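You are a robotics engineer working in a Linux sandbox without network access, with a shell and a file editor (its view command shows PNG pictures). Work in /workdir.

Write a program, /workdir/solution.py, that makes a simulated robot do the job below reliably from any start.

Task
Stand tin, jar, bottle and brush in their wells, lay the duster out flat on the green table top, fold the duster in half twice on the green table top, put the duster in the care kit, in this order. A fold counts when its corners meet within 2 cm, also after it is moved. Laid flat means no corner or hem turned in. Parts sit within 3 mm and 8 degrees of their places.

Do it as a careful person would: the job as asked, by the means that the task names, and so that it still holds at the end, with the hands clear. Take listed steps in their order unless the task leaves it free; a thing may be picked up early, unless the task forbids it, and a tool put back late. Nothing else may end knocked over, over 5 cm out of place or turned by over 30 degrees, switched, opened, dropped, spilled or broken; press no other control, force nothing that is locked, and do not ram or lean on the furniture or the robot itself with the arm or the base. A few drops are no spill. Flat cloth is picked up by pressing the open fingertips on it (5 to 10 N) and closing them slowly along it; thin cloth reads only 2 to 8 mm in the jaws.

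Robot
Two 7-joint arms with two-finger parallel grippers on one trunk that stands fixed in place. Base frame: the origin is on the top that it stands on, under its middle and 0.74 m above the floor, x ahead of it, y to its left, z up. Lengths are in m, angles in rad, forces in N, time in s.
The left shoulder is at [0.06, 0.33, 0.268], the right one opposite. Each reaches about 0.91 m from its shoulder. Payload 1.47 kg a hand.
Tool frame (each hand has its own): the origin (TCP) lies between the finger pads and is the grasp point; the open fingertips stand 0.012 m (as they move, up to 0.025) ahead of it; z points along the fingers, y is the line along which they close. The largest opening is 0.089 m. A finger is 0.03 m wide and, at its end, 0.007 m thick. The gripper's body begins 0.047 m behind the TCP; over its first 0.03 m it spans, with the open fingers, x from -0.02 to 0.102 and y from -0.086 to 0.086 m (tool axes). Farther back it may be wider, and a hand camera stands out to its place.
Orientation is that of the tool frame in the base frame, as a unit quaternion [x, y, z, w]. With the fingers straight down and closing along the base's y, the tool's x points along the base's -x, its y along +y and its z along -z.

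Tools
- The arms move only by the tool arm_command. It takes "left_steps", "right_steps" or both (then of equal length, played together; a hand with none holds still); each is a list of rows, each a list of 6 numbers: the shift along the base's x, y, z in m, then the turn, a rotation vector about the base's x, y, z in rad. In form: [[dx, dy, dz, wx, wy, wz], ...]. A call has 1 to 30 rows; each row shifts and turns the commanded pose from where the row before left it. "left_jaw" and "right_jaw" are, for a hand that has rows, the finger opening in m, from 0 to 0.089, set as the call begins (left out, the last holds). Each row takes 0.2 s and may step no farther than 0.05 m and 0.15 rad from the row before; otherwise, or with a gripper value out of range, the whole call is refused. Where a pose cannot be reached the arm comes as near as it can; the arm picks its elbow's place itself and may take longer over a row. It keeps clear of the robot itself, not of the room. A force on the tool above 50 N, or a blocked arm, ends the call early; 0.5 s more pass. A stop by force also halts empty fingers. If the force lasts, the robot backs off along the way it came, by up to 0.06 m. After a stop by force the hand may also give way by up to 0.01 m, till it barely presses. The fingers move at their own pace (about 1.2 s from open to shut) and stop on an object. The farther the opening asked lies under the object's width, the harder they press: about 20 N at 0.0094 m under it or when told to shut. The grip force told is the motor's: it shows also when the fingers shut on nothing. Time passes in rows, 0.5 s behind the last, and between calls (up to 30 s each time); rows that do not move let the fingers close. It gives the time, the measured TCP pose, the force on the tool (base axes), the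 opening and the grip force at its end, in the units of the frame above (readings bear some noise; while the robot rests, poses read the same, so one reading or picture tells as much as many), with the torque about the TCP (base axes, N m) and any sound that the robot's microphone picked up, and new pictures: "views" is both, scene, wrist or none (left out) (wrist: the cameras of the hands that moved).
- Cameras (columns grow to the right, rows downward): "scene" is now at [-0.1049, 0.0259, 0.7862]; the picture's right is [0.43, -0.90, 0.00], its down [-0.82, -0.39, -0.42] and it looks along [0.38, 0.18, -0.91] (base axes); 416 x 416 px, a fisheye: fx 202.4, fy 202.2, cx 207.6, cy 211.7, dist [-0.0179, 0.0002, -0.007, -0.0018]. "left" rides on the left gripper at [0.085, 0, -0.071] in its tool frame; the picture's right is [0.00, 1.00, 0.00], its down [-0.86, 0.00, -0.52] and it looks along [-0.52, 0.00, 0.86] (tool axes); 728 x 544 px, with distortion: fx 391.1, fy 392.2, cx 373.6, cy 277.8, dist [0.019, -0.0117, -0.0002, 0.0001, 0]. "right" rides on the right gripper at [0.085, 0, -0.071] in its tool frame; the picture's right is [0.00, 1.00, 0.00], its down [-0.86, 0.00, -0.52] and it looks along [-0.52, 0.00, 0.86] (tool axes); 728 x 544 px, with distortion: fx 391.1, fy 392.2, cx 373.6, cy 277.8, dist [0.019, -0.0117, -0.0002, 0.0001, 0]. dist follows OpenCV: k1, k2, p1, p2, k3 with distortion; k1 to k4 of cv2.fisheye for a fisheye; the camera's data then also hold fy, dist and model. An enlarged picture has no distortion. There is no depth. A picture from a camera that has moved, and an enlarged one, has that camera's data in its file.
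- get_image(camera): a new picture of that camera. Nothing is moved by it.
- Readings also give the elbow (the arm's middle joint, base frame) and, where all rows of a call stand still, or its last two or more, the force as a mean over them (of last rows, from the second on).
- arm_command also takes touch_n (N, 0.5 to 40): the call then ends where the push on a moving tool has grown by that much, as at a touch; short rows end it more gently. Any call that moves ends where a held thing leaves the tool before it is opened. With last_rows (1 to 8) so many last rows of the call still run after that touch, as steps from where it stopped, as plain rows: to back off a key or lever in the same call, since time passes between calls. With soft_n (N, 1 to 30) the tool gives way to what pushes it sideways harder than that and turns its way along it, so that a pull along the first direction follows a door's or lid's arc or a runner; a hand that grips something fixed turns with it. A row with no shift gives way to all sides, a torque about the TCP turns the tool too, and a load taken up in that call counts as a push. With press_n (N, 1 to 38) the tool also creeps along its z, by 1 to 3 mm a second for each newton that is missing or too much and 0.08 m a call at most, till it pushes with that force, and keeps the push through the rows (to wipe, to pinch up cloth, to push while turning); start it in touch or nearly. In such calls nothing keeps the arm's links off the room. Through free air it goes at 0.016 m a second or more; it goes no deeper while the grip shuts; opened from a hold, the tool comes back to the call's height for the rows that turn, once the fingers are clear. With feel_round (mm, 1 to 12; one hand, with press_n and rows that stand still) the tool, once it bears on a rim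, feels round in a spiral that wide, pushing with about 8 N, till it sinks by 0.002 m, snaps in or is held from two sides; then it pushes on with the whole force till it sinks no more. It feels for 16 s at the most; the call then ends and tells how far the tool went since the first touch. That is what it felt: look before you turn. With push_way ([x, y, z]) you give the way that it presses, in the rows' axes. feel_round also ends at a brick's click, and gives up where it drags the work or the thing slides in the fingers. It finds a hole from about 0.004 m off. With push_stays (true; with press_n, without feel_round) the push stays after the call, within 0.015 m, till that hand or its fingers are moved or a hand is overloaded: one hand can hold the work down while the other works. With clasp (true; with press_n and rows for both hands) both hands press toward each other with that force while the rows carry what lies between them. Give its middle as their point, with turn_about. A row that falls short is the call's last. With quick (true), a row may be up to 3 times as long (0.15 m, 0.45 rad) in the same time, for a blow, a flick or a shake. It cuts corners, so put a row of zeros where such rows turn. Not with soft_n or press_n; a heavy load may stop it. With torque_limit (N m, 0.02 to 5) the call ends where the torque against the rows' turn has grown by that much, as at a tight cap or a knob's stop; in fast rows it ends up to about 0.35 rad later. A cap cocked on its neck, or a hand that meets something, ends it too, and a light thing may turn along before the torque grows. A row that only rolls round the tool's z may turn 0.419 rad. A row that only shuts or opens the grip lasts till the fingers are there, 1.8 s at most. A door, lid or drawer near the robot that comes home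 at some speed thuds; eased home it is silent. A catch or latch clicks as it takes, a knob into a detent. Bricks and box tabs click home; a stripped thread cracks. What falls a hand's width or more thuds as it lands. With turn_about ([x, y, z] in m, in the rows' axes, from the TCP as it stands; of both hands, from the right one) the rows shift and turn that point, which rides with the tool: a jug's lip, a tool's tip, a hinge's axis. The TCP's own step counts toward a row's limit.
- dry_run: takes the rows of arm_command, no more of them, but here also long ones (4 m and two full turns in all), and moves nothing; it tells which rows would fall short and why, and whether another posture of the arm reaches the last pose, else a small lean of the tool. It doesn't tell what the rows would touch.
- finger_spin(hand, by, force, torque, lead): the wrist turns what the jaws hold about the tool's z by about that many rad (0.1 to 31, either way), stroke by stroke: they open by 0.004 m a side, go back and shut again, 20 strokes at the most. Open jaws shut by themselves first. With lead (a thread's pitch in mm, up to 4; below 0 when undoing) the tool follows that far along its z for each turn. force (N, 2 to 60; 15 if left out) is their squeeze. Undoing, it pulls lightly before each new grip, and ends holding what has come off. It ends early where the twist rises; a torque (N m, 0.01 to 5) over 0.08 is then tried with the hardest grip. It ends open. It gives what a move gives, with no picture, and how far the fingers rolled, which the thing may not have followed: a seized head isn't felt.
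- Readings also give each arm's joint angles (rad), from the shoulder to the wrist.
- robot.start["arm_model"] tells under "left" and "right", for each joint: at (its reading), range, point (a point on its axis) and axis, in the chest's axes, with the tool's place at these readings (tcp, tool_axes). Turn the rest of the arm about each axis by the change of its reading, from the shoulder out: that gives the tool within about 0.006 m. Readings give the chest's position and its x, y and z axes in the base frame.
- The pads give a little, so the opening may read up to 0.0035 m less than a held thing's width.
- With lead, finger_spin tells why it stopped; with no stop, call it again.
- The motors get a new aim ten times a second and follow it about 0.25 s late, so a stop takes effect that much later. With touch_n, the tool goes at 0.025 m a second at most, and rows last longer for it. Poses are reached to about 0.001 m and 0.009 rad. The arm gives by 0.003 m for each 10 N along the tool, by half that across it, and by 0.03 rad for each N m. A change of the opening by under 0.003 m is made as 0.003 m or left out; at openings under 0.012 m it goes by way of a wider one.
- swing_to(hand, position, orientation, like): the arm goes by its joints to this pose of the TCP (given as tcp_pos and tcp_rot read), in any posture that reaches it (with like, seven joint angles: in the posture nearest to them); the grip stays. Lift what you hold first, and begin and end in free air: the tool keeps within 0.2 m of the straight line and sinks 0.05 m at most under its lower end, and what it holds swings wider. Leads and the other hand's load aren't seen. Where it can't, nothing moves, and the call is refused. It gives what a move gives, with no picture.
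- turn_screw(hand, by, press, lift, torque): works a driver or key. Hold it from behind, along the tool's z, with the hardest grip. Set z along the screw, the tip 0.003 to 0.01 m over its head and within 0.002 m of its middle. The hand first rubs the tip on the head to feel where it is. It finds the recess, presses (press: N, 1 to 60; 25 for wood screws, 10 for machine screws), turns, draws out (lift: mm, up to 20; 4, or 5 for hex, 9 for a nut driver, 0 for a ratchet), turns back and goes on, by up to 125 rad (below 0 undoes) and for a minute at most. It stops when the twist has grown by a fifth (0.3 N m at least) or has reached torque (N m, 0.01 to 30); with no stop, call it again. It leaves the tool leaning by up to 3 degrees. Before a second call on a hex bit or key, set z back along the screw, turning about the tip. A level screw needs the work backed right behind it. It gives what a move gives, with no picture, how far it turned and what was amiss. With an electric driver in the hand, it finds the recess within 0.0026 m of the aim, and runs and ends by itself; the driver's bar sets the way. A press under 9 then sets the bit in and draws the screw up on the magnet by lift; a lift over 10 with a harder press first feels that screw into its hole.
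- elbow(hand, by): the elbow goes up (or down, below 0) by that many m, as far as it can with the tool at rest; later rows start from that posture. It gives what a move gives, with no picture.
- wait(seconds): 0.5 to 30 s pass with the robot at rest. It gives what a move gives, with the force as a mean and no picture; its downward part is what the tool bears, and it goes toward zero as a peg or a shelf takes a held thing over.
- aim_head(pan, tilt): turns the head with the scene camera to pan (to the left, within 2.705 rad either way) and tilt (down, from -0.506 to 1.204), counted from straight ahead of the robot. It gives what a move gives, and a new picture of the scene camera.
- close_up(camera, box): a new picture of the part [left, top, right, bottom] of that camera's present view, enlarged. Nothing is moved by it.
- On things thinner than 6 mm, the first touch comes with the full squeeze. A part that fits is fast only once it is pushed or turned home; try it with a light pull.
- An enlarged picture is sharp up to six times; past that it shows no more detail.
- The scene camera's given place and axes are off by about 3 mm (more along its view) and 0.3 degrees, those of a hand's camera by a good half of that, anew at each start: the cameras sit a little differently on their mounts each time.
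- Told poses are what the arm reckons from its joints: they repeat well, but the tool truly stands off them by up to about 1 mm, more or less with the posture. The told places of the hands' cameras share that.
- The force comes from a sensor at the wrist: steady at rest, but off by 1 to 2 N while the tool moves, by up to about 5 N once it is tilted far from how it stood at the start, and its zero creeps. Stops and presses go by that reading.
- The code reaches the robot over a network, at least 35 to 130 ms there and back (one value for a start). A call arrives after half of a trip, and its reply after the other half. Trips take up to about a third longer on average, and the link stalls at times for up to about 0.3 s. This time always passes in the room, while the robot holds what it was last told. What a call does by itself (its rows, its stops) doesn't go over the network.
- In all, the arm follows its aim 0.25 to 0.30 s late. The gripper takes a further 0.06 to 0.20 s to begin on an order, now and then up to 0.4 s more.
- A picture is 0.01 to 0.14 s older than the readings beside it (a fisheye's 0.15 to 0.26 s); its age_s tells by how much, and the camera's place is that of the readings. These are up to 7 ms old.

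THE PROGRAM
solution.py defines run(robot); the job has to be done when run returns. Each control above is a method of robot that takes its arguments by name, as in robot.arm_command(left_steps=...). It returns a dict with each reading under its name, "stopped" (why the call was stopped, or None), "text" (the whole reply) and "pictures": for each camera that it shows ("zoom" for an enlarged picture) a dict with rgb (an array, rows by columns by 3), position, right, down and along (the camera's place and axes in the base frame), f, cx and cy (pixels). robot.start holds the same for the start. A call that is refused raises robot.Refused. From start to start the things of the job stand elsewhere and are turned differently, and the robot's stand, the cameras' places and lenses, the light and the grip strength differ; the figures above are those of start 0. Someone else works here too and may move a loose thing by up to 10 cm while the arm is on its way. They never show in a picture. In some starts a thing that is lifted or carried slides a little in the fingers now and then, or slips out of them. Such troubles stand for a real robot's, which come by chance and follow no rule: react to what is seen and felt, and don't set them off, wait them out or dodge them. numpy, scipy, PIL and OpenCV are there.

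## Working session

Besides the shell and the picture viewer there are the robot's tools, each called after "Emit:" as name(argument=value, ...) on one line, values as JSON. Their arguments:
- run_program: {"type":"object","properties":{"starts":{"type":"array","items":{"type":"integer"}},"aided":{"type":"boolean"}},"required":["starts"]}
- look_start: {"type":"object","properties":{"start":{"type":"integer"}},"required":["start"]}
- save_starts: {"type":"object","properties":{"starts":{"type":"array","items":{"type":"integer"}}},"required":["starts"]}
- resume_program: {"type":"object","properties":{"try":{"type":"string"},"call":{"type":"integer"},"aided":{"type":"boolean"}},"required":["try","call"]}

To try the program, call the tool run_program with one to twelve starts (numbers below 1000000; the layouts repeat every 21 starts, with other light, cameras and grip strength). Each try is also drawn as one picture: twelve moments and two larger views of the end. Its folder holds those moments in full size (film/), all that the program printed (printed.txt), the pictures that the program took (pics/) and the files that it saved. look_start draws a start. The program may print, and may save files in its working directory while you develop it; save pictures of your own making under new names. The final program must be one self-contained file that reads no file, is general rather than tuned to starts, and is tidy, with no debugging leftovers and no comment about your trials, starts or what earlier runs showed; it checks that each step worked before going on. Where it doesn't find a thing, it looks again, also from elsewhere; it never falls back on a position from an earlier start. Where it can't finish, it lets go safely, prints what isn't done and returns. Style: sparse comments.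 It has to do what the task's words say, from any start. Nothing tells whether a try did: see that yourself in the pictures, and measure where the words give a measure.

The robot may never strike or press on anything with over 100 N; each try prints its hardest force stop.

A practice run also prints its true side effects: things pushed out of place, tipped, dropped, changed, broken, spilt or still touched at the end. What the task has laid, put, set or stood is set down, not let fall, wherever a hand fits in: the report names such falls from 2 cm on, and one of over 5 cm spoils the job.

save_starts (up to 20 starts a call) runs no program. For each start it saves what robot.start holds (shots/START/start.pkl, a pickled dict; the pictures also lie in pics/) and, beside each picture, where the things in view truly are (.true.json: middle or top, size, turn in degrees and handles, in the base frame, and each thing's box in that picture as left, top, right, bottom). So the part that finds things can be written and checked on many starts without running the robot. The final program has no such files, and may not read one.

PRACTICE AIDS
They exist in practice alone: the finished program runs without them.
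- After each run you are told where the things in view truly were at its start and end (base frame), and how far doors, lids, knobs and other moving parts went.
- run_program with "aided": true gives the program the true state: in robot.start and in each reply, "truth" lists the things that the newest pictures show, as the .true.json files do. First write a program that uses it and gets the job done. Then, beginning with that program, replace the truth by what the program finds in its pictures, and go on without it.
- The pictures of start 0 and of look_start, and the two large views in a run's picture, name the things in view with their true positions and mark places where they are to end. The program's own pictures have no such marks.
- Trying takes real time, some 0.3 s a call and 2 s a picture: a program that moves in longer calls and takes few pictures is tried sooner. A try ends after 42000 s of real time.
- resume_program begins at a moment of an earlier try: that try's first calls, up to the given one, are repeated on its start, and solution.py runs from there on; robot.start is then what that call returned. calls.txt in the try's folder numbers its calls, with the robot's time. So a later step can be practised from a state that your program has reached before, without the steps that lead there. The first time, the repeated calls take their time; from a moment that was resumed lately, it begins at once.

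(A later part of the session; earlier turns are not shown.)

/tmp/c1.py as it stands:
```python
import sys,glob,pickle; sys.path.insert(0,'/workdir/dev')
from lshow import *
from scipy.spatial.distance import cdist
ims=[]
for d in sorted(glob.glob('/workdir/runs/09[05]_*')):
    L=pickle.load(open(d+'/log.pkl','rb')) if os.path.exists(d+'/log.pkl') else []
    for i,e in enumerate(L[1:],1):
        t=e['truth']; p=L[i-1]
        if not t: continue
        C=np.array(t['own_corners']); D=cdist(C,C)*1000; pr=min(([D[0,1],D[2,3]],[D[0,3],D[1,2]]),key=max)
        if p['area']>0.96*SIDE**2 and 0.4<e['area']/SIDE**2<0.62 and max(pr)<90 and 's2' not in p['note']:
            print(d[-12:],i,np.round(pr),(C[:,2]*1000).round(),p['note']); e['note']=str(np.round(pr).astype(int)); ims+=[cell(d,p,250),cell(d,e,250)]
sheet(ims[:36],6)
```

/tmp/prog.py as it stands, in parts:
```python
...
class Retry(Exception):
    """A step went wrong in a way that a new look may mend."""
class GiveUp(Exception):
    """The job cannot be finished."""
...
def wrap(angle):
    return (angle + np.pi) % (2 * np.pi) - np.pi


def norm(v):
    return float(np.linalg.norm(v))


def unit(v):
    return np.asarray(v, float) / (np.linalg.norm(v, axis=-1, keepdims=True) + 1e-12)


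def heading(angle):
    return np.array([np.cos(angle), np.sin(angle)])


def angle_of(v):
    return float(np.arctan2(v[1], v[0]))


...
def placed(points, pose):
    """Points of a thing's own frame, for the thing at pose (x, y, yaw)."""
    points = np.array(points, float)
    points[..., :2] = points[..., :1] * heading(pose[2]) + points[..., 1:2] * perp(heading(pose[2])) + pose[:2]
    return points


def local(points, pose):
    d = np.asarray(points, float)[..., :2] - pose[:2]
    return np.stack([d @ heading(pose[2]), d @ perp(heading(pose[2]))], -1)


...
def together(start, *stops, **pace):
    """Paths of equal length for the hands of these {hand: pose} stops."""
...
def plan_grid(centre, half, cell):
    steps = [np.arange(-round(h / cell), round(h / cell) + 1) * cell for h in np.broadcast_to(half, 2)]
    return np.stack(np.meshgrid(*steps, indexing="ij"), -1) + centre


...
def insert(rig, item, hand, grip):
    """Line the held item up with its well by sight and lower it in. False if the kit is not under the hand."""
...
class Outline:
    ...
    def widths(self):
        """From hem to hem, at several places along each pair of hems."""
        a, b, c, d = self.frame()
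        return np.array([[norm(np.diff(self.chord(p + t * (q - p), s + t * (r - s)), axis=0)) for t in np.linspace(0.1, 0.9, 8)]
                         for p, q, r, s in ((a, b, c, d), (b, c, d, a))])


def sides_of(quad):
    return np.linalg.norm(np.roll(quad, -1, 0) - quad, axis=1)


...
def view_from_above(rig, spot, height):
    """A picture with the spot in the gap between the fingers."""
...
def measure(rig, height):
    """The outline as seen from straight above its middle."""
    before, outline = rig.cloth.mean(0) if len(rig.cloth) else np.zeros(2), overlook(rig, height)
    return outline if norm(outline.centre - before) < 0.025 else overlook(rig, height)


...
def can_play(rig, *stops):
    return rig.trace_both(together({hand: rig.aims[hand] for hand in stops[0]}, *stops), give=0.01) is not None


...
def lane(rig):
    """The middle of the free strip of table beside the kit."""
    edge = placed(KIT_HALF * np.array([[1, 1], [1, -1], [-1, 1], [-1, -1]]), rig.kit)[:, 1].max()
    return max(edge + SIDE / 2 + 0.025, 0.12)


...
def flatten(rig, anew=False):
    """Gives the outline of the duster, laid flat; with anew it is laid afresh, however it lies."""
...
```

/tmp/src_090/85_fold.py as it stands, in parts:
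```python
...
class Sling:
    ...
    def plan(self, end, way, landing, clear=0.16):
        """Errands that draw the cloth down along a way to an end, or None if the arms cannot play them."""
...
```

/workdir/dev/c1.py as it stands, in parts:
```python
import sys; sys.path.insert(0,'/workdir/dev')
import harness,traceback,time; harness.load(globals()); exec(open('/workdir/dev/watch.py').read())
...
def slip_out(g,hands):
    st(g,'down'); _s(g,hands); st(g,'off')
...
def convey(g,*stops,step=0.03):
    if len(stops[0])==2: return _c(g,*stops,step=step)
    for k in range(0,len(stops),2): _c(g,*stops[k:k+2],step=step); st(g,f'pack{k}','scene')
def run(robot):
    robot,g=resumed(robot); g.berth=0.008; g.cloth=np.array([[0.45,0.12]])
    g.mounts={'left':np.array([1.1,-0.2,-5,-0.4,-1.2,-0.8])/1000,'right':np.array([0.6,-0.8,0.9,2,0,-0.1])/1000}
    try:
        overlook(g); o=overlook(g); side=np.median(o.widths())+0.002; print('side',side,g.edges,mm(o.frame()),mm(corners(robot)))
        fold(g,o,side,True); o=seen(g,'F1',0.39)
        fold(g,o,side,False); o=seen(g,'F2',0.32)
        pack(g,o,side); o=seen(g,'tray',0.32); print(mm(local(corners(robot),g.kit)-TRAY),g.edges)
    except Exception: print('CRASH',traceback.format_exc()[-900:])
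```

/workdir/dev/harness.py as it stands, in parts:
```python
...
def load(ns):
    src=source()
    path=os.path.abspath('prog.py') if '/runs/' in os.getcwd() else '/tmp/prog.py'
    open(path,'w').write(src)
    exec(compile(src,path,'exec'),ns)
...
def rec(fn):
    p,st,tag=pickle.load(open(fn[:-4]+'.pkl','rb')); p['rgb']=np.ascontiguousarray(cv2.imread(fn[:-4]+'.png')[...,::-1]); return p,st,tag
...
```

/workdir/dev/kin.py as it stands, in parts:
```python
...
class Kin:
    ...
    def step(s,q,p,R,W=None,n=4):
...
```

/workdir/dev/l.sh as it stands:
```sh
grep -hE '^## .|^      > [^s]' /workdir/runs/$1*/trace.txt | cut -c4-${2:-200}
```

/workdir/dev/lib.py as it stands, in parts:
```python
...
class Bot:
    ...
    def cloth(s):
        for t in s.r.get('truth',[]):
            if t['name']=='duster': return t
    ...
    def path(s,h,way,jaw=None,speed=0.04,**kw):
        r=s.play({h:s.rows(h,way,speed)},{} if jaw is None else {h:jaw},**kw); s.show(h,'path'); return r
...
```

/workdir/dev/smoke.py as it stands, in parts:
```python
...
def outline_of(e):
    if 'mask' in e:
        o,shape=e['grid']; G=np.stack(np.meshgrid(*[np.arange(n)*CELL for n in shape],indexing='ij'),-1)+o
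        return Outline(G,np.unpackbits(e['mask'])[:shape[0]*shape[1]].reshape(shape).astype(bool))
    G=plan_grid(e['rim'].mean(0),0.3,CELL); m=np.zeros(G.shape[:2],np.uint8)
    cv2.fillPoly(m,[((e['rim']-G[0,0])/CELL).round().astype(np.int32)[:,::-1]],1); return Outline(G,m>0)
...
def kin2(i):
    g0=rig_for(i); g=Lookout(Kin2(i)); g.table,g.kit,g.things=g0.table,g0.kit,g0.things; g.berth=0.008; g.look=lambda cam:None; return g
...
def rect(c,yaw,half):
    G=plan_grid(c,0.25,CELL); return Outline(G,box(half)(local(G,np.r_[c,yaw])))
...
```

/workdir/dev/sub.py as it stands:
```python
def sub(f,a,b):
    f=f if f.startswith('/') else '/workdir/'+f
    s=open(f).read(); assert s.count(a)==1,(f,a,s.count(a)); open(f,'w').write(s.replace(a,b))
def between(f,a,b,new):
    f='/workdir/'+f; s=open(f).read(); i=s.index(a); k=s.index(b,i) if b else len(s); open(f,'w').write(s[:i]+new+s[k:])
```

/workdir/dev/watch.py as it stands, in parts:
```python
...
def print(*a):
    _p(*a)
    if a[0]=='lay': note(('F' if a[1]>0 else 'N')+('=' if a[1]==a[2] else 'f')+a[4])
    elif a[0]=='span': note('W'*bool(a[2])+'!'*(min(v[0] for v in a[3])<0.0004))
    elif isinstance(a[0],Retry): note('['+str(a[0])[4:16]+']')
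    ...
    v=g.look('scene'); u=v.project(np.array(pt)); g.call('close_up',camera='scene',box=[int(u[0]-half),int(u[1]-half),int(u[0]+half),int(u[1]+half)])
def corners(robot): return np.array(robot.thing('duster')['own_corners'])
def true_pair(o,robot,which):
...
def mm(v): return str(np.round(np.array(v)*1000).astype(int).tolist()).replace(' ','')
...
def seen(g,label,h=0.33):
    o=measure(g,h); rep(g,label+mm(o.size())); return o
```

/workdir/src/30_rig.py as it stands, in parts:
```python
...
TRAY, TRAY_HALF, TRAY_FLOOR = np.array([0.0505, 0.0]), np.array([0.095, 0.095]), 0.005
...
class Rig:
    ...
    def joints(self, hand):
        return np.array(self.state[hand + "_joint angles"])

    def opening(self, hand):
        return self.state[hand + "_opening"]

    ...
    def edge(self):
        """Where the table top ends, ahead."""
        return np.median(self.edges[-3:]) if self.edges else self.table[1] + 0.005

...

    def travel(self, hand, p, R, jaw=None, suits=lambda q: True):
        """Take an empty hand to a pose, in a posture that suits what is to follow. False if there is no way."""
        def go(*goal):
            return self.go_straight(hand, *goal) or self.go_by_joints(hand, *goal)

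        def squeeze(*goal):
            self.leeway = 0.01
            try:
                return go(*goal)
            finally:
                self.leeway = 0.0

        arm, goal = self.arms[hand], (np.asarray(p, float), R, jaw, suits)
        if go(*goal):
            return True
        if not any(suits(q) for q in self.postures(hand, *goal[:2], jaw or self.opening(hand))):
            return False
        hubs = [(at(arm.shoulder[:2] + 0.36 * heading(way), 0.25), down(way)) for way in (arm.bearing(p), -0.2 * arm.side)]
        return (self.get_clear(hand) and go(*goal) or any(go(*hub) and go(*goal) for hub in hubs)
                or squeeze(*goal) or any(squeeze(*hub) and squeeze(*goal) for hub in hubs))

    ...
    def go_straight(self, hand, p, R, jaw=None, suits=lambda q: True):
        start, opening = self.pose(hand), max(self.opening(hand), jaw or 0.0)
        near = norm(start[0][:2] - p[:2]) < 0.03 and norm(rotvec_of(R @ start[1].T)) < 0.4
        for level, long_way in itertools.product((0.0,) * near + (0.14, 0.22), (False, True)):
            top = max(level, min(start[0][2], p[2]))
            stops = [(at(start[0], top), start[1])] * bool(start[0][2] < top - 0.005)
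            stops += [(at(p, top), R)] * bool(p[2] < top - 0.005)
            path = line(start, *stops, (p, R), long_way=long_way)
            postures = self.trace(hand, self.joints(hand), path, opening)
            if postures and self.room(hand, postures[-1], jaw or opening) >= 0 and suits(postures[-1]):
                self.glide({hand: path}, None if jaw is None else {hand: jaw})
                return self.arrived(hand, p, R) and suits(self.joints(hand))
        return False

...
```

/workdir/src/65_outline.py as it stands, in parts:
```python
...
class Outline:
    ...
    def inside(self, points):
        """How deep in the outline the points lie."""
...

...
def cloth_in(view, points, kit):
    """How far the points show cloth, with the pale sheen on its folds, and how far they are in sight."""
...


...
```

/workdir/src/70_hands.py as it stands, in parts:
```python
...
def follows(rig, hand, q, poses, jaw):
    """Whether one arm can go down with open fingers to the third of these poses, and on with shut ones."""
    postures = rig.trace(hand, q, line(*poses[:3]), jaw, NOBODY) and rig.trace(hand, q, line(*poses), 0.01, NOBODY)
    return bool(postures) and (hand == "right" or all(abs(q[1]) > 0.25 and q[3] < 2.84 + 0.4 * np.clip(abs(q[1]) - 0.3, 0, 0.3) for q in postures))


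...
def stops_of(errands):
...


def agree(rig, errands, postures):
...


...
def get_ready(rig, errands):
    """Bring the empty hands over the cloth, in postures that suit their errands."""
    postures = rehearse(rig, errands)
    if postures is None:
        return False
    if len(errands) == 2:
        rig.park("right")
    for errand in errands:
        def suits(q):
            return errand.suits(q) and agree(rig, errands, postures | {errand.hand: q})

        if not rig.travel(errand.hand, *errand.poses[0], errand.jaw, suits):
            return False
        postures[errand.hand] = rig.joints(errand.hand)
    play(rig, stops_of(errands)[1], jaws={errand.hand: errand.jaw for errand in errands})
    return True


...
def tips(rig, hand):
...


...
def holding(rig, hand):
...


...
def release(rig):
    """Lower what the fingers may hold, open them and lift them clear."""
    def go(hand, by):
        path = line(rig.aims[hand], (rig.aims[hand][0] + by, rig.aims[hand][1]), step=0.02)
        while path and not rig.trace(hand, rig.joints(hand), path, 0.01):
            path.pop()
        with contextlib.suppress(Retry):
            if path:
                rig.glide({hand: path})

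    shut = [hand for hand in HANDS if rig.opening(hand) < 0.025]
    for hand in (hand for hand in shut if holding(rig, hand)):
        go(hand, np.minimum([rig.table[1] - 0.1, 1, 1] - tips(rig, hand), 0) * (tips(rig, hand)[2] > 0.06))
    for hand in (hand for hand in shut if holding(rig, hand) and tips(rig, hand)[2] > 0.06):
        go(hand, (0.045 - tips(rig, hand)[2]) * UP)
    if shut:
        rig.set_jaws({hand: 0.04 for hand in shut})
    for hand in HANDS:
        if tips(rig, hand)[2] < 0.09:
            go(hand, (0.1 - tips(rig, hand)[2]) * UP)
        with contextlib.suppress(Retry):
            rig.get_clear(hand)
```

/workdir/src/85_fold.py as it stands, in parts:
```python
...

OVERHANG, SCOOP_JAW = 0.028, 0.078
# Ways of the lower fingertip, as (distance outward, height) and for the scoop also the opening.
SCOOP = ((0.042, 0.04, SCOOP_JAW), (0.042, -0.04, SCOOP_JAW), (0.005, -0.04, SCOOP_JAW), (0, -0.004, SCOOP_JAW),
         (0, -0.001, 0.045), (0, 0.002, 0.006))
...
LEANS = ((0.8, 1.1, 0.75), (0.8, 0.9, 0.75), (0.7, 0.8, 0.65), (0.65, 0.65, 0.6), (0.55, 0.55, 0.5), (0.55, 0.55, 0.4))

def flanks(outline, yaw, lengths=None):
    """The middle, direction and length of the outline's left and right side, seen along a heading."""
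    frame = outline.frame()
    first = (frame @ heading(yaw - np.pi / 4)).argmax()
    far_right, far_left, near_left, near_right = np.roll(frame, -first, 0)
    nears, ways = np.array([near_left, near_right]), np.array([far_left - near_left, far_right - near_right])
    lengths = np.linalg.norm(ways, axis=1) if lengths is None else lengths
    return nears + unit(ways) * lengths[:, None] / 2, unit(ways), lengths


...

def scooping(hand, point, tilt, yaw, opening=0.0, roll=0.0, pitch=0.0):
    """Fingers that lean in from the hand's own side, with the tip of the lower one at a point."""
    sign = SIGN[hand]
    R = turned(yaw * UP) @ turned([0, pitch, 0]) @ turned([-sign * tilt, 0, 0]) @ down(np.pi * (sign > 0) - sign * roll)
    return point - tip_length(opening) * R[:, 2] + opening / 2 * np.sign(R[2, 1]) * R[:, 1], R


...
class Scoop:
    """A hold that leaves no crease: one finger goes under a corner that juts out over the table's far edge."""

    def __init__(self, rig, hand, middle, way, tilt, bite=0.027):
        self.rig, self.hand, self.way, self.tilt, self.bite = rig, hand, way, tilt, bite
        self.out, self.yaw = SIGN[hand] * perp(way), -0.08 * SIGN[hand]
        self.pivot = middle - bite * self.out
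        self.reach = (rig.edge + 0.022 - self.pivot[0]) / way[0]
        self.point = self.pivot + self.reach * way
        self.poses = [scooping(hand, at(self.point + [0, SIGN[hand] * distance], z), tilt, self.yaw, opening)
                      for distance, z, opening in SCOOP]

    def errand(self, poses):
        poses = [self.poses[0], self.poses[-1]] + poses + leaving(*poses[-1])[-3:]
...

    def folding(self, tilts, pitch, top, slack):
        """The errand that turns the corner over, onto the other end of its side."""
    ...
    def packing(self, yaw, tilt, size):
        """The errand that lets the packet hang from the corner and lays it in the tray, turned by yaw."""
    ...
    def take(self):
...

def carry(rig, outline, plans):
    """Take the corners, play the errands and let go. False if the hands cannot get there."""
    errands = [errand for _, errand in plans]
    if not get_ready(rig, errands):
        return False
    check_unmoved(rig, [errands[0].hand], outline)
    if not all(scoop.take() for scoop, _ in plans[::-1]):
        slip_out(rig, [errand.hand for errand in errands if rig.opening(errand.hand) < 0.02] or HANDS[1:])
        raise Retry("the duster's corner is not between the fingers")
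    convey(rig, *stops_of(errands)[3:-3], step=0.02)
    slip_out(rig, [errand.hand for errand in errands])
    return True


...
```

```bash
cd /workdir && cat dev/sub.py && python - <<'EOF'
import sys; sys.path.insert(0,'dev')
from sub import *
sub('src/30_rig.py','''        def squeeze(*goal):
            self.leeway = 0.01
            try:
                return go(*goal)
            finally:
                self.leeway = 0.0

''','''        def squeeze(*goal):
            return self.eased(0.01, go, *goal)

''')
sub('src/30_rig.py','''    def travel(self, hand''','''    def eased(self, leeway, function, *arguments):
        """Call a function with this much less clearance asked for."""
        self.leeway += leeway
        try:
            return function(*arguments)
        finally:
            self.leeway -= leeway

    def travel(self, hand''')
s=open('src/30_rig.py').read()
assert s.count('and suits(self.joints(hand))')==2
s=s.replace('and suits(self.joints(hand))','and self.eased(0.004, suits, self.joints(hand))').replace('self.table[1] + 0.005','self.table[1] + 0.004')
open('src/30_rig.py','w').write(s)
sub('src/70_hands.py','''    return bool(postures) and (hand == "right" or all(abs(q[1]) > 0.25 and q[3] < 2.84 + 0.4 * np.clip(abs(q[1]) - 0.3, 0, 0.3) for q in postures))
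''','''    if not postures or hand == "right":
        return bool(postures)
    shoulder, elbow = np.abs(postures)[:, 1] + 5 * rig.leeway, np.array(postures)[:, 3] - 5 * rig.leeway
    return bool((shoulder > 0.25).all() and (elbow < 2.84 + 0.4 * np.clip(shoulder - 0.3, 0, 0.3)).all())
''')
sub('src/70_hands.py','''    for errand in errands:
        def suits(q):
            return errand.suits(q) and agree(rig, errands, postures | {errand.hand: q})
''','''    for errand, leeway in zip(errands, (0.0, 0.004)):
        def suits(q):
            return errand.suits(q) and rig.eased(leeway, agree, rig, errands, postures | {errand.hand: q})
''')
sub('src/70_hands.py','''    for hand in (hand for hand in shut if holding(rig, hand) and tips(rig, hand)[2] > 0.06):
        go(hand, (0.045 - tips(rig, hand)[2]) * UP)
''','''    for hand in shut:
        height, slant = tips(rig, hand)[2], abs(rig.aims[hand][1][2, 1])
        if height > 0.06 and holding(rig, hand) or slant > 0.1 and height < 0.03:
            go(hand, (0.04 - height) * UP)
''')
EOF
cat > src/85_fold.py.new <<'EOF'
EOF
rm src/85_fold.py.new; python - <<'EOF'
import sys; sys.path.insert(0,'/workdir/dev')
from sub import *
f='/workdir/src/85_fold.py'
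sub(f,'OVERHANG, SCOOP_JAW = 0.028, 0.078','OVERHANG, SCOOP_JAW = 0.025, 0.078')
sub(f,'(rig.edge + 0.022 - self.pivot[0])','(rig.edge + 0.02 - self.pivot[0])')
s=open(f).read()
a=s.index('def flanks'); b=s.index('def scooping')
s=s[:a]+'''class Spoilt(Retry):
    """The duster has to be laid flat again."""


class Piece:
    """The duster, flat or folded, as a rectangle with a side that is to face away from the robot."""

    def __init__(self, rig, outline, yaw):
        self.rig, self.area, self.lengths = rig, outline.area, None
        self.note(outline, yaw)

    def note(self, outline, yaw):
        """Its left and right side are measured from their near ends, as the far ones may droop over the table's edge."""
        frame = outline.frame()
        far_right, far_left, near_left, near_right = np.roll(frame, -(frame @ heading(yaw - np.pi / 4)).argmax(), 0)
        nears, sides = np.array([near_left, near_right]), np.array([far_left - near_left, far_right - near_right])
        if self.lengths is None:
            self.lengths = np.linalg.norm(sides, axis=1, keepdims=True)
        self.outline, self.ways = outline, unit(sides)
        self.middles, self.ends = nears + self.ways * self.lengths / 2, nears + self.ways * self.lengths
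        self.yaw = angle_of(self.ways.sum(0))

    def look(self, yaw):
        outline = overlook(self.rig, 0.25 + self.lengths.max() / 2)
        if not 0.84 < outline.area / self.area < 1.1:
            raise Spoilt("the duster got rumpled")
        self.note(outline, yaw)

    def bring_to_edge(self, length, y, back):
        """Slide it till its far side juts out a little over the table's edge."""
        for _ in range(5):
            ends = self.middles + self.ways * length / 2
            yaw, jut = wrap(angle_of(ends[0] - ends[1]) - np.pi / 2), ends[:, 0] - self.rig.edge
            if abs(yaw) < 0.08 and np.abs(jut - OVERHANG).max() < 0.005 and abs(ends[:, 1].mean() - y) < 0.008:
                return
            start, goal = np.r_[ends.mean(0), yaw], np.array([self.rig.edge + OVERHANG, y, -0.035 * yaw])
            if not slide(self.rig, placed([-back, 0], start), yaw, placed([-back, 0], goal), goal[2]):
                raise Spoilt("no hand can slide the duster")
            self.rig.cloth, self.yaw = placed([-length / 2, 0], goal)[None], 0.0
            self.look(0.0)
        raise Spoilt("the duster does not stay at the table's edge")


'''+s[b:]
a=s.index('def carry(')
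s=s[:a]+'''def take_across(rig, piece, plans):
    """Take the corners, play the errands and let go. False if the hands cannot get there."""
    errands = [errand for _, errand in plans]
    if not get_ready(rig, errands):
        return False
    check_unmoved(rig, [errands[0].hand], piece.outline)
    if not all(scoop.take() for scoop, _ in plans[::-1]):
        slip_out(rig, [errand.hand for errand in errands if rig.opening(errand.hand) < 0.02] or HANDS[1:])
        raise Retry("the duster's corner is not between the fingers")
    convey(rig, *stops_of(errands)[3:-3], step=0.02)
    slip_out(rig, [errand.hand for errand in errands])
    return True


def fold_plans(rig, middles, ways, first, leans=LEANS):
    """For each hand the flattest hold that it can fold with, and its errand; None if a hand has none."""
    plans, (top, slack) = [], (0.013, 0.012) if first else (0.022, 0.004)
    for hand, middle, way in zip(HANDS, middles, ways):
        scoops = ((Scoop(rig, hand, middle, way, tilts[0]), tilts, pitch) for tilts in leans for pitch in (0.0, 0.2, 0.35))
        options = ((scoop, scoop.folding(tilts, pitch, top, slack)) for scoop, tilts, pitch in scoops)
        plans.append(next((plan for plan in options if plan[1].postures), None))
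        if plans[-1] is None:
            return None
    return plans


def fold(rig, piece, side, first):
    """Fold the far end onto the near one, where on the table the arms have room for it."""
    middles = np.array([[rig.edge + OVERHANG - side / 2, sign * side / (2 if first else 4)] for sign in (1, -1)])
    lanes = lane(rig) + (np.array([0.0, 0.008, -0.008, 0.016, 0.03]) if first else np.array([-0.02, 0.0, -0.04]))
    roomy = (y for y in lanes if all(fold_plans(rig, middles + [0, y + miss], np.eye(2)[[0, 0]], first) for miss in (-0.006, 0.006)))
    piece.bring_to_edge(side, next(roomy, lanes[0]), 0.06 if first else 0.1)
    for leeway, skipped in itertools.product((0.0, 0.005), (0, 3, 5)):
        plans = rig.eased(leeway, fold_plans, rig, piece.middles, piece.ways, first, LEANS[skipped:])
        if plans and rig.eased(leeway, take_across, rig, piece, plans):
            rig.cloth = (piece.middles - piece.ways * side / 4).mean(0)[None]
            return
    raise Retry("the hands cannot get at the duster's corners")


def pack(rig, piece, side):
    """Take the folded duster by its four corners at once, so that they stay together."""
    piece.bring_to_edge(side / 2, lane(rig) - 0.02, side / 4)
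    scoop = Scoop(rig, "right", piece.middles[1], piece.ways[1], 0.75, 0.03)
    yaws = sorted(rig.kit[2] + np.arange(4) * np.pi / 2, key=lambda yaw: abs(wrap(yaw + 1.0)))
    if not any(take_across(rig, piece, [(scoop, scoop.packing(yaw, tilt, side / 2))]) for tilt in (0.6, 0.45, 0.3) for yaw in yaws):
        raise Retry("the hand cannot take the duster to the kit")
    rig.cloth = placed(TRAY, rig.kit)[None]


def persist(rig, piece, step, *arguments):
    """Try a step again for as long as the duster keeps its shape."""
    for _ in range(3):
        try:
            return step(rig, piece, *arguments)
        except Spoilt:
            raise
        except Retry as trouble:
            print(trouble)
            release(rig)
            piece.look(piece.yaw)
    raise Spoilt("the step keeps failing")


def is_folded(outline, size, play):
    """Whether the outline is a full rectangle of this size; layers that miss each other make it larger."""
    excess = outline.size() - size
    return -0.014 < excess.min() and excess.max() < play and outline.area > 0.88 * np.prod(size)


def put_away(rig):
    """Lay the duster flat, fold it twice and pack it; after a poor fold, begin again."""
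    for attempt in range(12):
        try:
            outline = flatten(rig, anew=attempt > 0)
            side, play = np.median(outline.widths()), 0.014 + 0.0005 * attempt
            # A quarter turn to the left before each next step brings the open corners to the far right.
            for first, yaw, size in ((True, 0.0, [side / 2, side]), (False, -np.pi / 2, [side / 2, side / 2])):
                persist(rig, Piece(rig, outline, yaw), fold, side, first)
                outline = measure(rig, 0.25 + size[1] / 2)
                if not is_folded(outline, size, play):
                    raise Spoilt("the duster's corners do not meet")
            persist(rig, Piece(rig, outline, -np.pi / 2), pack, side)
            outline = measure(rig, 0.32)
            if is_folded(outline, size, play + 0.002) and box(TRAY_HALF + 0.002, TRAY)(local(outline.rim, rig.kit)).all():
                return
            print("the duster does not lie folded in the tray")
        except Retry as trouble:
            print(trouble)
            release(rig)
    raise GiveUp("the duster does not lie folded in the kit")


'''
open(f,'w').write(s)
EOF
cd /workdir; python - <<'EOF'
s=open('dev/c1.py').read()
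a=s.index('        overlook(g); o=overlook')
s=s[:a]+'''        overlook(g); o=overlook(g); side=np.median(o.widths()); print('side',side,g.edges,mm(o.frame()),mm(corners(robot)))
        persist(g,Piece(g,o,0.0),fold,side,True); o=seen(g,'F1',0.39)
        persist(g,Piece(g,o,-np.pi/2),fold,side,False); o=seen(g,'F2',0.32)
        persist(g,Piece(g,o,-np.pi/2),pack,side); o=seen(g,'tray',0.32); print(mm(local(corners(robot),g.kit)-TRAY),g.edges)
    except Exception: print('CRASH',traceback.format_exc()[-900:].replace('\\n',' '))
'''
open('dev/c1.py','w').write(s)
EOF
cat > dev/k7.py <<'EOF'
exec(open('/workdir/dev/smoke.py').read().split("if __name__")[0])
side=0.289
def check_unmoved(*a): pass
def press(*a,**k): pass
for i in map(int,sys.argv[1:]):
    t=time.time(); g=kin2(i); g.edges=[0.5485 if i in (1,8,17,19) else 0.5985]; half=[0,0]
    _slide=globals().setdefault('slide0',slide)
    def slide(rig,a,ya,b,yb):
        global cur
        ok=_slide(rig,a,ya,b,yb); c=placed(local(cur[:2],np.r_[a,ya]),np.r_[b,yb]); cur=np.r_[c,cur[2]+(yb-ya)*0.965]; return ok
    def overlook(rig,*a):
        view_from_above(rig,np.clip(cur[:2],[0.3,-0.32],[0.5,0.25]),a[0]); return rect(cur[:2],cur[2],np.array(half))
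    try:
        cur=np.array([0.4,lane(g),0.05]); half=[side/2,side/2]; fold(g,Piece(g,overlook(g,0.4),0.0),side,True); print(i,'F1',end=' ')
        cur=np.r_[g.cloth[0],0]; half=[side/4,side/2]; fold(g,Piece(g,overlook(g,0.4),-np.pi/2),side,False); print('F2',end=' ')
        cur=np.r_[g.cloth[0],0]; half=[side/4,side/4]; pack(g,Piece(g,overlook(g,0.32),-np.pi/2),side); print('packed',end=' ')
    except Retry as e: print(i,e,end=' ')
    print(''.join(g.robot.log).count('m'),''.join(g.robot.log).count('S'),round(time.time()-t),flush=True)
EOF
(python dev/k7.py 0 1 2 3 4 5 6 7 8 9 10 > /tmp/a.txt 2>&1 &) ; python dev/k7.py 11 12 13 14 15 16 17 18 19 20 > /tmp/b.txt 2>&1; sleep 30; cat /tmp/a.txt /tmp/b.txt
```

```text
def sub(f,a,b):
    f=f if f.startswith('/') else '/workdir/'+f
    s=open(f).read(); assert s.count(a)==1,(f,a,s.count(a)); open(f,'w').write(s.replace(a,b))
def between(f,a,b,new):
    f='/workdir/'+f; s=open(f).read(); i=s.index(a); k=s.index(b,i) if b else len(s); open(f,'w').write(s[:i]+new+s[k:])
0 F1 F2 packed 81 4 34
1 F1 F2 packed 77 3 25
2 F1 F2 packed 84 5 39
3 F1 F2 packed 83 3 17
4 F1 F2 packed 83 5 54
5 F1 F2 packed 75 5 20
6 F1 F2 packed 83 5 23
7 F1 F2 packed 81 3 17
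8 F1 F2 packed 79 3 35
9 F1 F2 packed 83 2 16
10 F1 F2 packed 80 3 17
11 F1 F2 packed 83 3 17
12 F1 12 the arms cannot make that move 51 3 62
13 F1 F2 packed 83 3 17
14 F1 F2 packed 86 5 27
15 F1 F2 packed 80 7 21
16 F1 F2 packed 85 5 63
17 F1 F2 packed 75 7 23
18 F1 F2 packed 78 3 35
19 F1 F2 packed 84 3 49
20 F1 F2 packed 83 3 16
```

```bash
cd /workdir && cp dev/c1.py solution.py; cat > /tmp/k8.py <<'EOF'
import sys
s=open('/workdir/dev/k7.py').read().replace("except Retry as e: print(i,e,end=' ')","except Retry as e:\n        import traceback; traceback.print_exc()")
s=s.replace("side=0.289\n","side=0.289\n_cp=can_play\ndef can_play(rig,*stops):\n    ok=_cp(rig,*stops)\n    if not ok: print(why(rig,stops,opening=rig.opening(list(stops[0])[0])),[rig.joints(h).round(2) for h in HANDS],[tips(rig,h) for h in HANDS])\n    return ok\n")
exec(s)
EOF
python /tmp/k8.py 12 2>&1 | tail -20
```

```text
  File "<string>", line 20, in <module>
  File "/tmp/prog.py", line 2041, in fold
    if plans and rig.eased(leeway, take_across, rig, piece, plans):
                 ~~~~~~~~~^^^^^^^^^^^^^^^^^^^^^^^^^^^^^^^^^^^^^^^^
  File "/tmp/prog.py", line 440, in eased
    return function(*arguments)
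  File "/tmp/prog.py", line 2013, in take_across
    if not all(scoop.take() for scoop, _ in plans[::-1]):
           ~~~^^^^^^^^^^^^^^^^^^^^^^^^^^^^^^^^^^^^^^^^^^
  File "/tmp/prog.py", line 2013, in <genexpr>
    if not all(scoop.take() for scoop, _ in plans[::-1]):
               ~~~~~~~~~~^^
  File "/tmp/prog.py", line 2000, in take
    play(rig, stops[3], step=0.012)
    ~~~~^^^^^^^^^^^^^^^^^^^^^^^^^^^
  File "/tmp/prog.py", line 1515, in play
    raise Retry("the arms cannot make that move")
Retry: the arms cannot make that move
12 F1 (-0.017, 'partner', 'right', 0, (0.617, 0.109, 0.03), '') [array([-2.19, -1.08,  1.87,  1.72,  1.51,  1.6 ,  2.38]), array([0.19, 1.07, 0.52, 1.37, 0.12, 0.57, 0.24])] [array([0.6155, 0.1784, 0.0534]), array([ 0.6155,  0.1162, -0.0266])]
51 3 56
```

Emit:
resume_program(try="095_start130", call=311, aided=true)

```text
start 130: the program ran to its end; ended at 870 s after 152 calls; force stops 0; side effects: none; picture: runs/116_start130/film.png
truly, at the start (base frame, m): care kit middle [0.46, -0.238, 0.015], turned 89.0 degrees; horsehair brush middle [0.238, -0.107, 0.018], turned 162.0 degrees; balm tin middle [0.263, -0.349, 0.014], turned -115.0 degrees; wax jar middle [0.166, -0.18, 0.021], turned 34.0 degrees; lotion bottle middle [0.327, 0.007, 0.042], turned 154.0 degrees; duster middle [0.32, 0.21, 0.016], its own corners [[0.358, 0.094, 0.001], [0.325, 0.194, 0.001], [0.223, 0.299, 0.001], [0.392, 0.233, 0.001]], 25% lying open; green table top top [0.25, 0.012, 0.0], turned 0.0 degrees; care kit top [0.461, -0.188, 0.005], turned 89.0 degrees
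truly, at the end (base frame, m): care kit middle [0.46, -0.238, 0.015], turned 89.0 degrees; horsehair brush middle [0.458, -0.337, 0.03], turned 179.0 degrees; balm tin middle [0.521, -0.325, 0.026], turned -111.0 degrees; wax jar middle [0.395, -0.314, 0.033], turned -22.0 degrees; lotion bottle middle [0.392, -0.36, 0.054], turned 9.0 degrees; duster middle [0.555, 0.101, 0.003], its own corners [[0.623, 0.025, 0.001], [0.62, 0.037, -0.005], [0.625, 0.038, -0.011], [0.618, 0.026, 0.003]], 25% lying open; green table top top [0.25, 0.012, 0.0], turned 0.0 degrees; care kit top [0.461, -0.188, 0.005], turned 89.0 degrees
```

```bash
cd /workdir && sh dev/l.sh 116 400
```

```text
look n=2 area 1.004 sides [284 282 285 289] 0.96 (array([ 2.,  5., -0.,  3.]), array([285., 289.]), array([288., 295.]))
look n=4 area 1.001 sides [284 282 284 288] 0.96 (array([0., 4., 0., 4.]), array([285., 289.]), array([287., 293.]))
side 0.28799999999899817 [np.float64(0.5985), np.float64(0.598)] [[271,270],[254,-20],[541,-39],[554,249]] [[542,-39,8],[555,246,1],[264,264,4],[257,-22,1]]
look n=18 area 0.943 sides [275 280 277 288] 0.94 (array([-0., -1.,  5., -8.]), array([284., 269.]), array([293., 274.]))
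look n=28 area 0.926 sides [269 281 268 288] 0.91 (array([-1., -0.,  3., -3.]), array([285., 265.]), array([291., 269.]))
took right tilt 0.8 edge 0.5995 True n 39 [[621,-16,24],[614,264,-13],[331,261,5],[337,-22,1]] tips [[617,244,59],[619,3,4]] [779,15]
took left tilt 0.7 edge 0.5995 True n 45 [[621,-16,24],[618,253,24],[331,261,5],[337,-22,1]] tips [[619,236,4],[619,3,5]] [15,15]
down n 51 [[337,-10,33],[340,254,34],[326,261,6],[339,-22,1]] tips [[339,238,13],[337,8,13]] [15,15]
off n 53 [[334,-22,2],[335,264,8],[325,261,4],[338,-22,1]] tips [[337,263,99],[334,-17,99]] [217,217]
look n=63 area 0.514 sides [143 279 142 297] 0.51 
F1[150,301] 03:4/4[-4,0,1] 12:10/11[10,3,4] top 0.016
look n=73 area 0.476 sides [270 141 267 142] 0.49 
took right tilt 0.8 edge 0.6000 True n 85 [[629,37,24],[340,27,5],[341,20,3],[628,42,19]] tips [[618,154,63],[620,57,4]] [779,19]
took left tilt 0.8 edge 0.6000 True n 91 [[629,37,24],[340,27,5],[341,20,3],[628,42,19]] tips [[620,143,5],[620,57,4]] [19,19]
down n 94 [[335,36,44],[339,28,6],[340,21,4],[330,42,39]] tips [[345,140,22],[340,55,22]] [23,19]
off n 96 [[326,26,10],[339,27,3],[340,20,1],[327,31,10]] tips [[342,166,109],[338,29,109]] [224,220]
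look n=107 area 0.266 sides [142 146 150 149] 0.25 
F2[152,153] 17/19 [[-7,0,10],[6,1,3],[7,-6,1],[-6,5,10]] top 0.02
look n=117 area 0.262 sides [151 148 137 143] 0.25 
look n=127 area 0.263 sides [147 140 144 150] 0.25 
the duster has moved
look n=136 area 0.263 sides [148 140 144 150] 0.25 
the duster has moved
look n=144 area 0.263 sides [148 140 145 151] 0.25 
the duster has moved
look n=152 area 0.264 sides [148 142 144 150] 0.25 
CRASH Traceback (most recent call last):   File "solution.py", line 23, in run     persist(g,Piece(g,o,-np.pi/2),pack,side); o=seen(g,'tray',0.32); print(mm(local(corners(robot),g.kit)-TRAY),g.edges)     ~~~~~~~^^^^^^^^^^^^^^^^^^^^^^^^^^^^^^^^^   File "/workdir/runs/116_start130/prog.py", line 2068, in persist     raise Spoilt("the step keeps failing") <run_path>.Spoilt: the step keeps failing 
```

```bash
cd /workdir && ls runs/116_start130/rec/*.png | tr '\n' ' ' && cat dev/wp.py && cat > /tmp/k9.py <<'EOF'
exec(open('/workdir/dev/smoke.py').read().split("if __name__")[0])
mm=lambda v:str(np.round(np.array(v)*1000).astype(int).tolist()).replace(' ','')
for e in pickle.load(open('/workdir/runs/116_start130/log.pkl','rb'))[:9]:
    o=outline_of(e); print(e['n'],'frame',mm(o.frame()),mm(sides_of(o.frame())),'true',mm(e['truth']['own_corners']))
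EOF
python /tmp/k9.py; python - <<'EOF'
import cv2,numpy as np,glob
fs=[f'/workdir/runs/116_start130/rec/{n}.png' for n in ('063_left','073_left','107_left','127_left')]+sorted(glob.glob('/workdir/runs/116_start130/rec/13[0-3]_right.png'))[:1]+sorted(glob.glob('/workdir/runs/116_start130/rec/07[6-9]_left.png'))[:1]
I=[cv2.resize(cv2.imread(f),(546,408)) for f in fs]; I+=[I[0]*0]*(6-len(I)); print(fs)
cv2.imwrite('/workdir/viz/m.png',np.vstack([np.hstack(I[:3]),np.hstack(I[3:6])]))
EOF
```

```text
runs/116_start130/rec/002_left.png runs/116_start130/rec/004_left.png runs/116_start130/rec/018_left.png runs/116_start130/rec/028_left.png runs/116_start130/rec/033_left.png runs/116_start130/rec/039_scene.png runs/116_start130/rec/045_scene.png runs/116_start130/rec/051_scene.png runs/116_start130/rec/053_scene.png runs/116_start130/rec/063_left.png runs/116_start130/rec/073_left.png runs/116_start130/rec/079_left.png runs/116_start130/rec/085_scene.png runs/116_start130/rec/091_scene.png runs/116_start130/rec/094_scene.png runs/116_start130/rec/096_scene.png runs/116_start130/rec/107_left.png runs/116_start130/rec/117_left.png runs/116_start130/rec/127_left.png runs/116_start130/rec/132_right.png runs/116_start130/rec/136_left.png runs/116_start130/rec/140_right.png runs/116_start130/rec/144_left.png runs/116_start130/rec/148_right.png runs/116_start130/rec/152_left.png """wp.py cols px run first: wrist pictures in order"""
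import sys,glob; sys.path.insert(0,'/workdir/dev')
from lshow import *
px=int(sys.argv[2]); fs=sorted(glob.glob(f'/workdir/runs/{sys.argv[3]}*/rec/*.png')); a=sys.argv[4:]
num=lambda f:int(f.split('/')[-1][:3])
fs=[f for f in fs if (num(f)>=int(a[0]) if len(a)==1 else str(num(f)) in a)]
ims=[]
for f in fs:
    im=cv2.resize(cv2.imread(f),(px,px*3//4),interpolation=cv2.INTER_AREA); cv2.putText(im,f.split('/')[-1][:5],(2,12),0,0.4,(255,255,255),1); ims.append(im)
sheet(ims,int(sys.argv[1]))
2 frame [[269,270],[254,-20],[542,-37],[554,250]] [291,288,287,285] true [[542,-39,8],[555,246,1],[264,264,4],[257,-22,1]]
4 frame [[271,270],[254,-20],[541,-39],[554,249]] [290,288,288,283] true [[542,-39,8],[555,246,1],[264,264,4],[257,-22,1]]
18 frame [[602,265],[333,265],[329,-19],[597,-26]] [269,284,268,291] true [[620,-26,-6],[612,264,-9],[327,261,5],[333,-22,1]]
28 frame [[602,265],[338,265],[334,-19],[599,-25]] [265,284,266,290] true [[621,-25,-16],[613,264,-13],[331,261,5],[337,-22,1]]
63 frame [[471,272],[333,269],[331,-21],[475,-22]] [137,290,144,294] true [[334,-22,2],[335,264,8],[325,261,4],[338,-22,1]]
73 frame [[605,172],[335,167],[335,27],[605,28]] [270,140,269,144] true [[622,28,-18],[340,27,5],[341,20,3],[620,32,-22]]
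107 frame [[334,169],[325,23],[472,19],[478,169]] [146,147,150,144] true [[326,26,10],[339,27,3],[340,20,1],[327,31,10]]
117 frame [[627,174],[473,170],[484,25],[621,27]] [154,146,136,147] true [[627,28,-3],[622,40,-8],[627,41,-14],[622,28,1]]
127 frame [[478,178],[479,33],[618,25],[629,172]] [144,140,148,151] true [[623,25,1],[620,37,-5],[625,38,-11],[618,26,3]]
['/workdir/runs/116_start130/rec/063_left.png', '/workdir/runs/116_start130/rec/073_left.png', '/workdir/runs/116_start130/rec/107_left.png', '/workdir/runs/116_start130/rec/127_left.png', '/workdir/runs/116_start130/rec/132_right.png', '/workdir/runs/116_start130/rec/079_left.png']
```

View /workdir/viz/m.png

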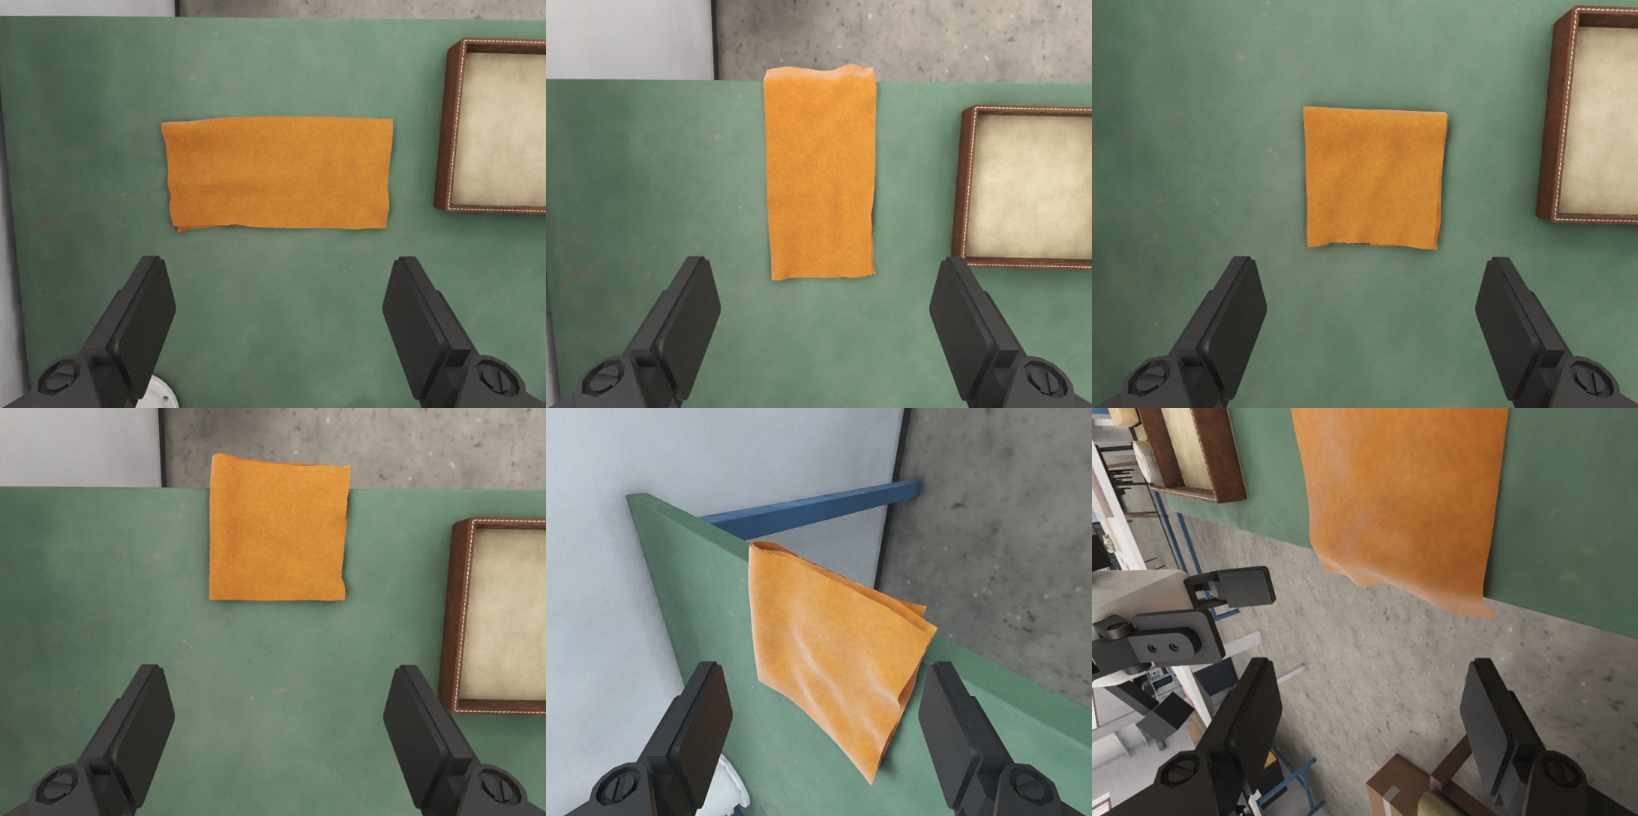

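```bash
cd /workdir && python - <<'EOF'
import sys; sys.path.insert(0,'dev')
from sub import *
between('src/65_outline.py','def check_unmoved',None,'''def check_unmoved(rig, hand, outline):
    """From a waiting hand's camera, see that the cloth still has this outline."""
    view, grid = rig.look(hand), plan_grid(outline.centre, 0.22, 0.003)
    known, overlaps = outline.inside(grid) > 0, []
    for height in (0.003, 0.013):
        hits, seen = cloth_in(view, at(grid, height), rig.kit)
        overlaps.append(((known & (hits > 0.5) & (seen > 0.99)).sum() + 1) / (((known | (hits > 0.5)) & (seen > 0.99)).sum() + 1))
    print('overlap', np.round(overlaps, 2))
    if max(overlaps) < 0.72:
        raise Retry("the duster has moved")


''')
f='src/85_fold.py'
sub(f,'check_unmoved(rig, [errands[0].hand], piece.outline)','check_unmoved(rig, errands[0].hand, piece.outline)')
sub(f,'''    def __init__(self, rig, hand, middle, way, tilt, bite=0.027):''','''    def __init__(self, rig, hand, middle, way, tilt, bite=0.027, aside=0.0):''')
sub(f,'''                      for distance, z, opening in SCOOP]
''','''                      for distance, z, opening in SCOOP]
        self.poses[0] = self.poses[0][0] + [0, SIGN[hand] * aside, 0], self.poses[0][1]
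''')
sub(f,'''    plans, (top, slack) = [], (0.013, 0.012) if first else (0.022, 0.004)
    for hand, middle, way in zip(HANDS, middles, ways):
        scoops = ((Scoop(rig, hand, middle, way, tilts[0]), tilts, pitch) for tilts in leans for pitch in (0.0, 0.2, 0.35))
''','''    plans, (top, slack, aside, bulge) = [], (0.013, 0.012, 0.0, 0.001) if first else (0.022, 0.004, 0.02, 0.004)
    for hand, middle, way in zip(HANDS, middles + bulge * ways, ways):
        scoops = ((Scoop(rig, hand, middle, way, tilts[0], aside=aside), tilts, pitch) for tilts in leans for pitch in (0.0, 0.2, 0.35))
''')
EOF
grep -n check_unmoved src/*.py dev/*.py; cp dev/c1.py solution.py; python dev/k7.py 12 19 16
```

```text
src/65_outline.py:153:def check_unmoved(rig, hand, outline):
src/85_fold.py:134:    check_unmoved(rig, errands[0].hand, piece.outline)
dev/k7.py:3:def check_unmoved(*a): pass
12 F1 F2 packed 80 5 24
19 F1 F2 packed 84 3 58
16 F1 F2 packed 82 4 33
```

Emit:
resume_program(try="095_start130", call=311, aided=true)

```text
start 130: the program ran to its end; ended at 863 s after 82 calls; force stops 0; side effects: none; picture: runs/117_start130/film.png
truly, at the start (base frame, m): care kit middle [0.46, -0.238, 0.015], turned 89.0 degrees; horsehair brush middle [0.238, -0.107, 0.018], turned 162.0 degrees; balm tin middle [0.263, -0.349, 0.014], turned -115.0 degrees; wax jar middle [0.166, -0.18, 0.021], turned 34.0 degrees; lotion bottle middle [0.327, 0.007, 0.042], turned 154.0 degrees; duster middle [0.32, 0.21, 0.016], its own corners [[0.358, 0.094, 0.001], [0.325, 0.194, 0.001], [0.223, 0.299, 0.001], [0.392, 0.233, 0.001]], 25% lying open; green table top top [0.25, 0.012, 0.0], turned 0.0 degrees; care kit top [0.461, -0.188, 0.005], turned 89.0 degrees
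truly, at the end (base frame, m): care kit middle [0.46, -0.238, 0.015], turned 89.0 degrees; horsehair brush middle [0.458, -0.337, 0.03], turned 179.0 degrees; balm tin middle [0.521, -0.325, 0.026], turned -111.0 degrees; wax jar middle [0.395, -0.314, 0.033], turned -22.0 degrees; lotion bottle middle [0.392, -0.36, 0.054], turned 9.0 degrees; duster middle [0.48, 0.12, 0.0], its own corners [[0.62, -0.025, -0.019], [0.613, 0.264, -0.012], [0.329, 0.258, 0.005], [0.339, -0.024, 0.001]], 91% lying open; green table top top [0.25, 0.012, 0.0], turned 0.0 degrees; care kit top [0.461, -0.188, 0.005], turned 89.0 degrees
```

```bash
cd /workdir && sh dev/l.sh 117 400
```

```text
look n=2 area 1.004 sides [283 284 286 288] 0.96 (array([2., 3., 1., 4.]), array([286., 288.]), array([288., 295.]))
look n=4 area 1.004 sides [283 285 284 287] 0.96 (array([ 2.,  4., -0.,  4.]), array([285., 287.]), array([289., 294.]))
side 0.2889999999989946 [np.float64(0.598), np.float64(0.598)] [[270,270],[253,-19],[542,-39],[555,249]] [[542,-39,8],[555,246,1],[264,264,4],[257,-22,1]]
look n=18 area 0.943 sides [277 278 276 288] 0.95 (array([ 0.,  0.,  4., -8.]), array([283., 267.]), array([291., 277.]))
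overlap [0.43 0.36]
the duster has moved
look n=42 area 0.944 sides [275 280 276 289] 0.95 (array([ 1., -0.,  3., -8.]), array([284., 268.]), array([293., 275.]))
look n=56 area 0.923 sides [270 280 266 287] 0.91 (array([ 0., -1.,  5., -3.]), array([283., 264.]), array([291., 269.]))
overlap [0.43 0.37]
the duster has moved
look n=69 area 0.922 sides [270 278 266 287] 0.91 (array([ 0., -1.,  3., -2.]), array([284., 263.]), array([290., 269.]))
overlap [0.46 0.41]
the duster has moved
look n=82 area 0.923 sides [271 279 265 287] 0.91 (array([ 1., -0.,  3., -2.]), array([284., 264.]), array([292., 269.]))
CRASH Traceback (most recent call last):   File "solution.py", line 21, in run     persist(g,Piece(g,o,0.0),fold,side,True); o=seen(g,'F1',0.39)     ~~~~~~~^^^^^^^^^^^^^^^^^^^^^^^^^^^^^^^^^   File "/workdir/runs/117_start130/prog.py", line 2071, in persist     raise Spoilt("the step keeps failing") <run_path>.Spoilt: the step keeps failing 
```

```bash
cd /workdir && cat > /tmp/k10.py <<'EOF'
exec(open('/workdir/dev/smoke.py').read().split("if __name__")[0])
T=[]
for run,pics in (('117',None),('116',('033_left','079_left','132_right'))):
    d=f'/workdir/runs/{run}_start130'; L=pickle.load(open(d+'/log.pkl','rb'))
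    pics=pics or [os.path.basename(f)[:-4] for f in sorted(glob.glob(d+'/rec/*left.png')) if int(os.path.basename(f)[:3]) not in [e['n'] for e in L]][:1]
    for pic in pics:
        e=[e for e in L if e['n']<int(pic[:3])][-1]; o=outline_of(e); g=kin2(4); g.kit=e['kit']
        p,st,_=harness.rec(f'{d}/rec/{pic}.png'); g.state.update(st); v=g.view({'pictures':{pic[4:]:p}},pic[4:])
        grid=plan_grid(o.centre,0.22,0.003); known=o.inside(grid)>0; hits,seen=cloth_in(v,at(grid,0.003),g.kit)
        im=np.dstack([known*255,hits*255,(seen>0.99)*120]).astype(np.uint8)[::-1,::-1]
        T.append(np.vstack([cv2.resize(p['rgb'][...,::-1],(400,300)),cv2.resize(im,(400,400),interpolation=0)]))
cv2.imwrite('/workdir/viz/m.png',np.hstack(T))
EOF
python /tmp/k10.py
```

```text
(no output)
```

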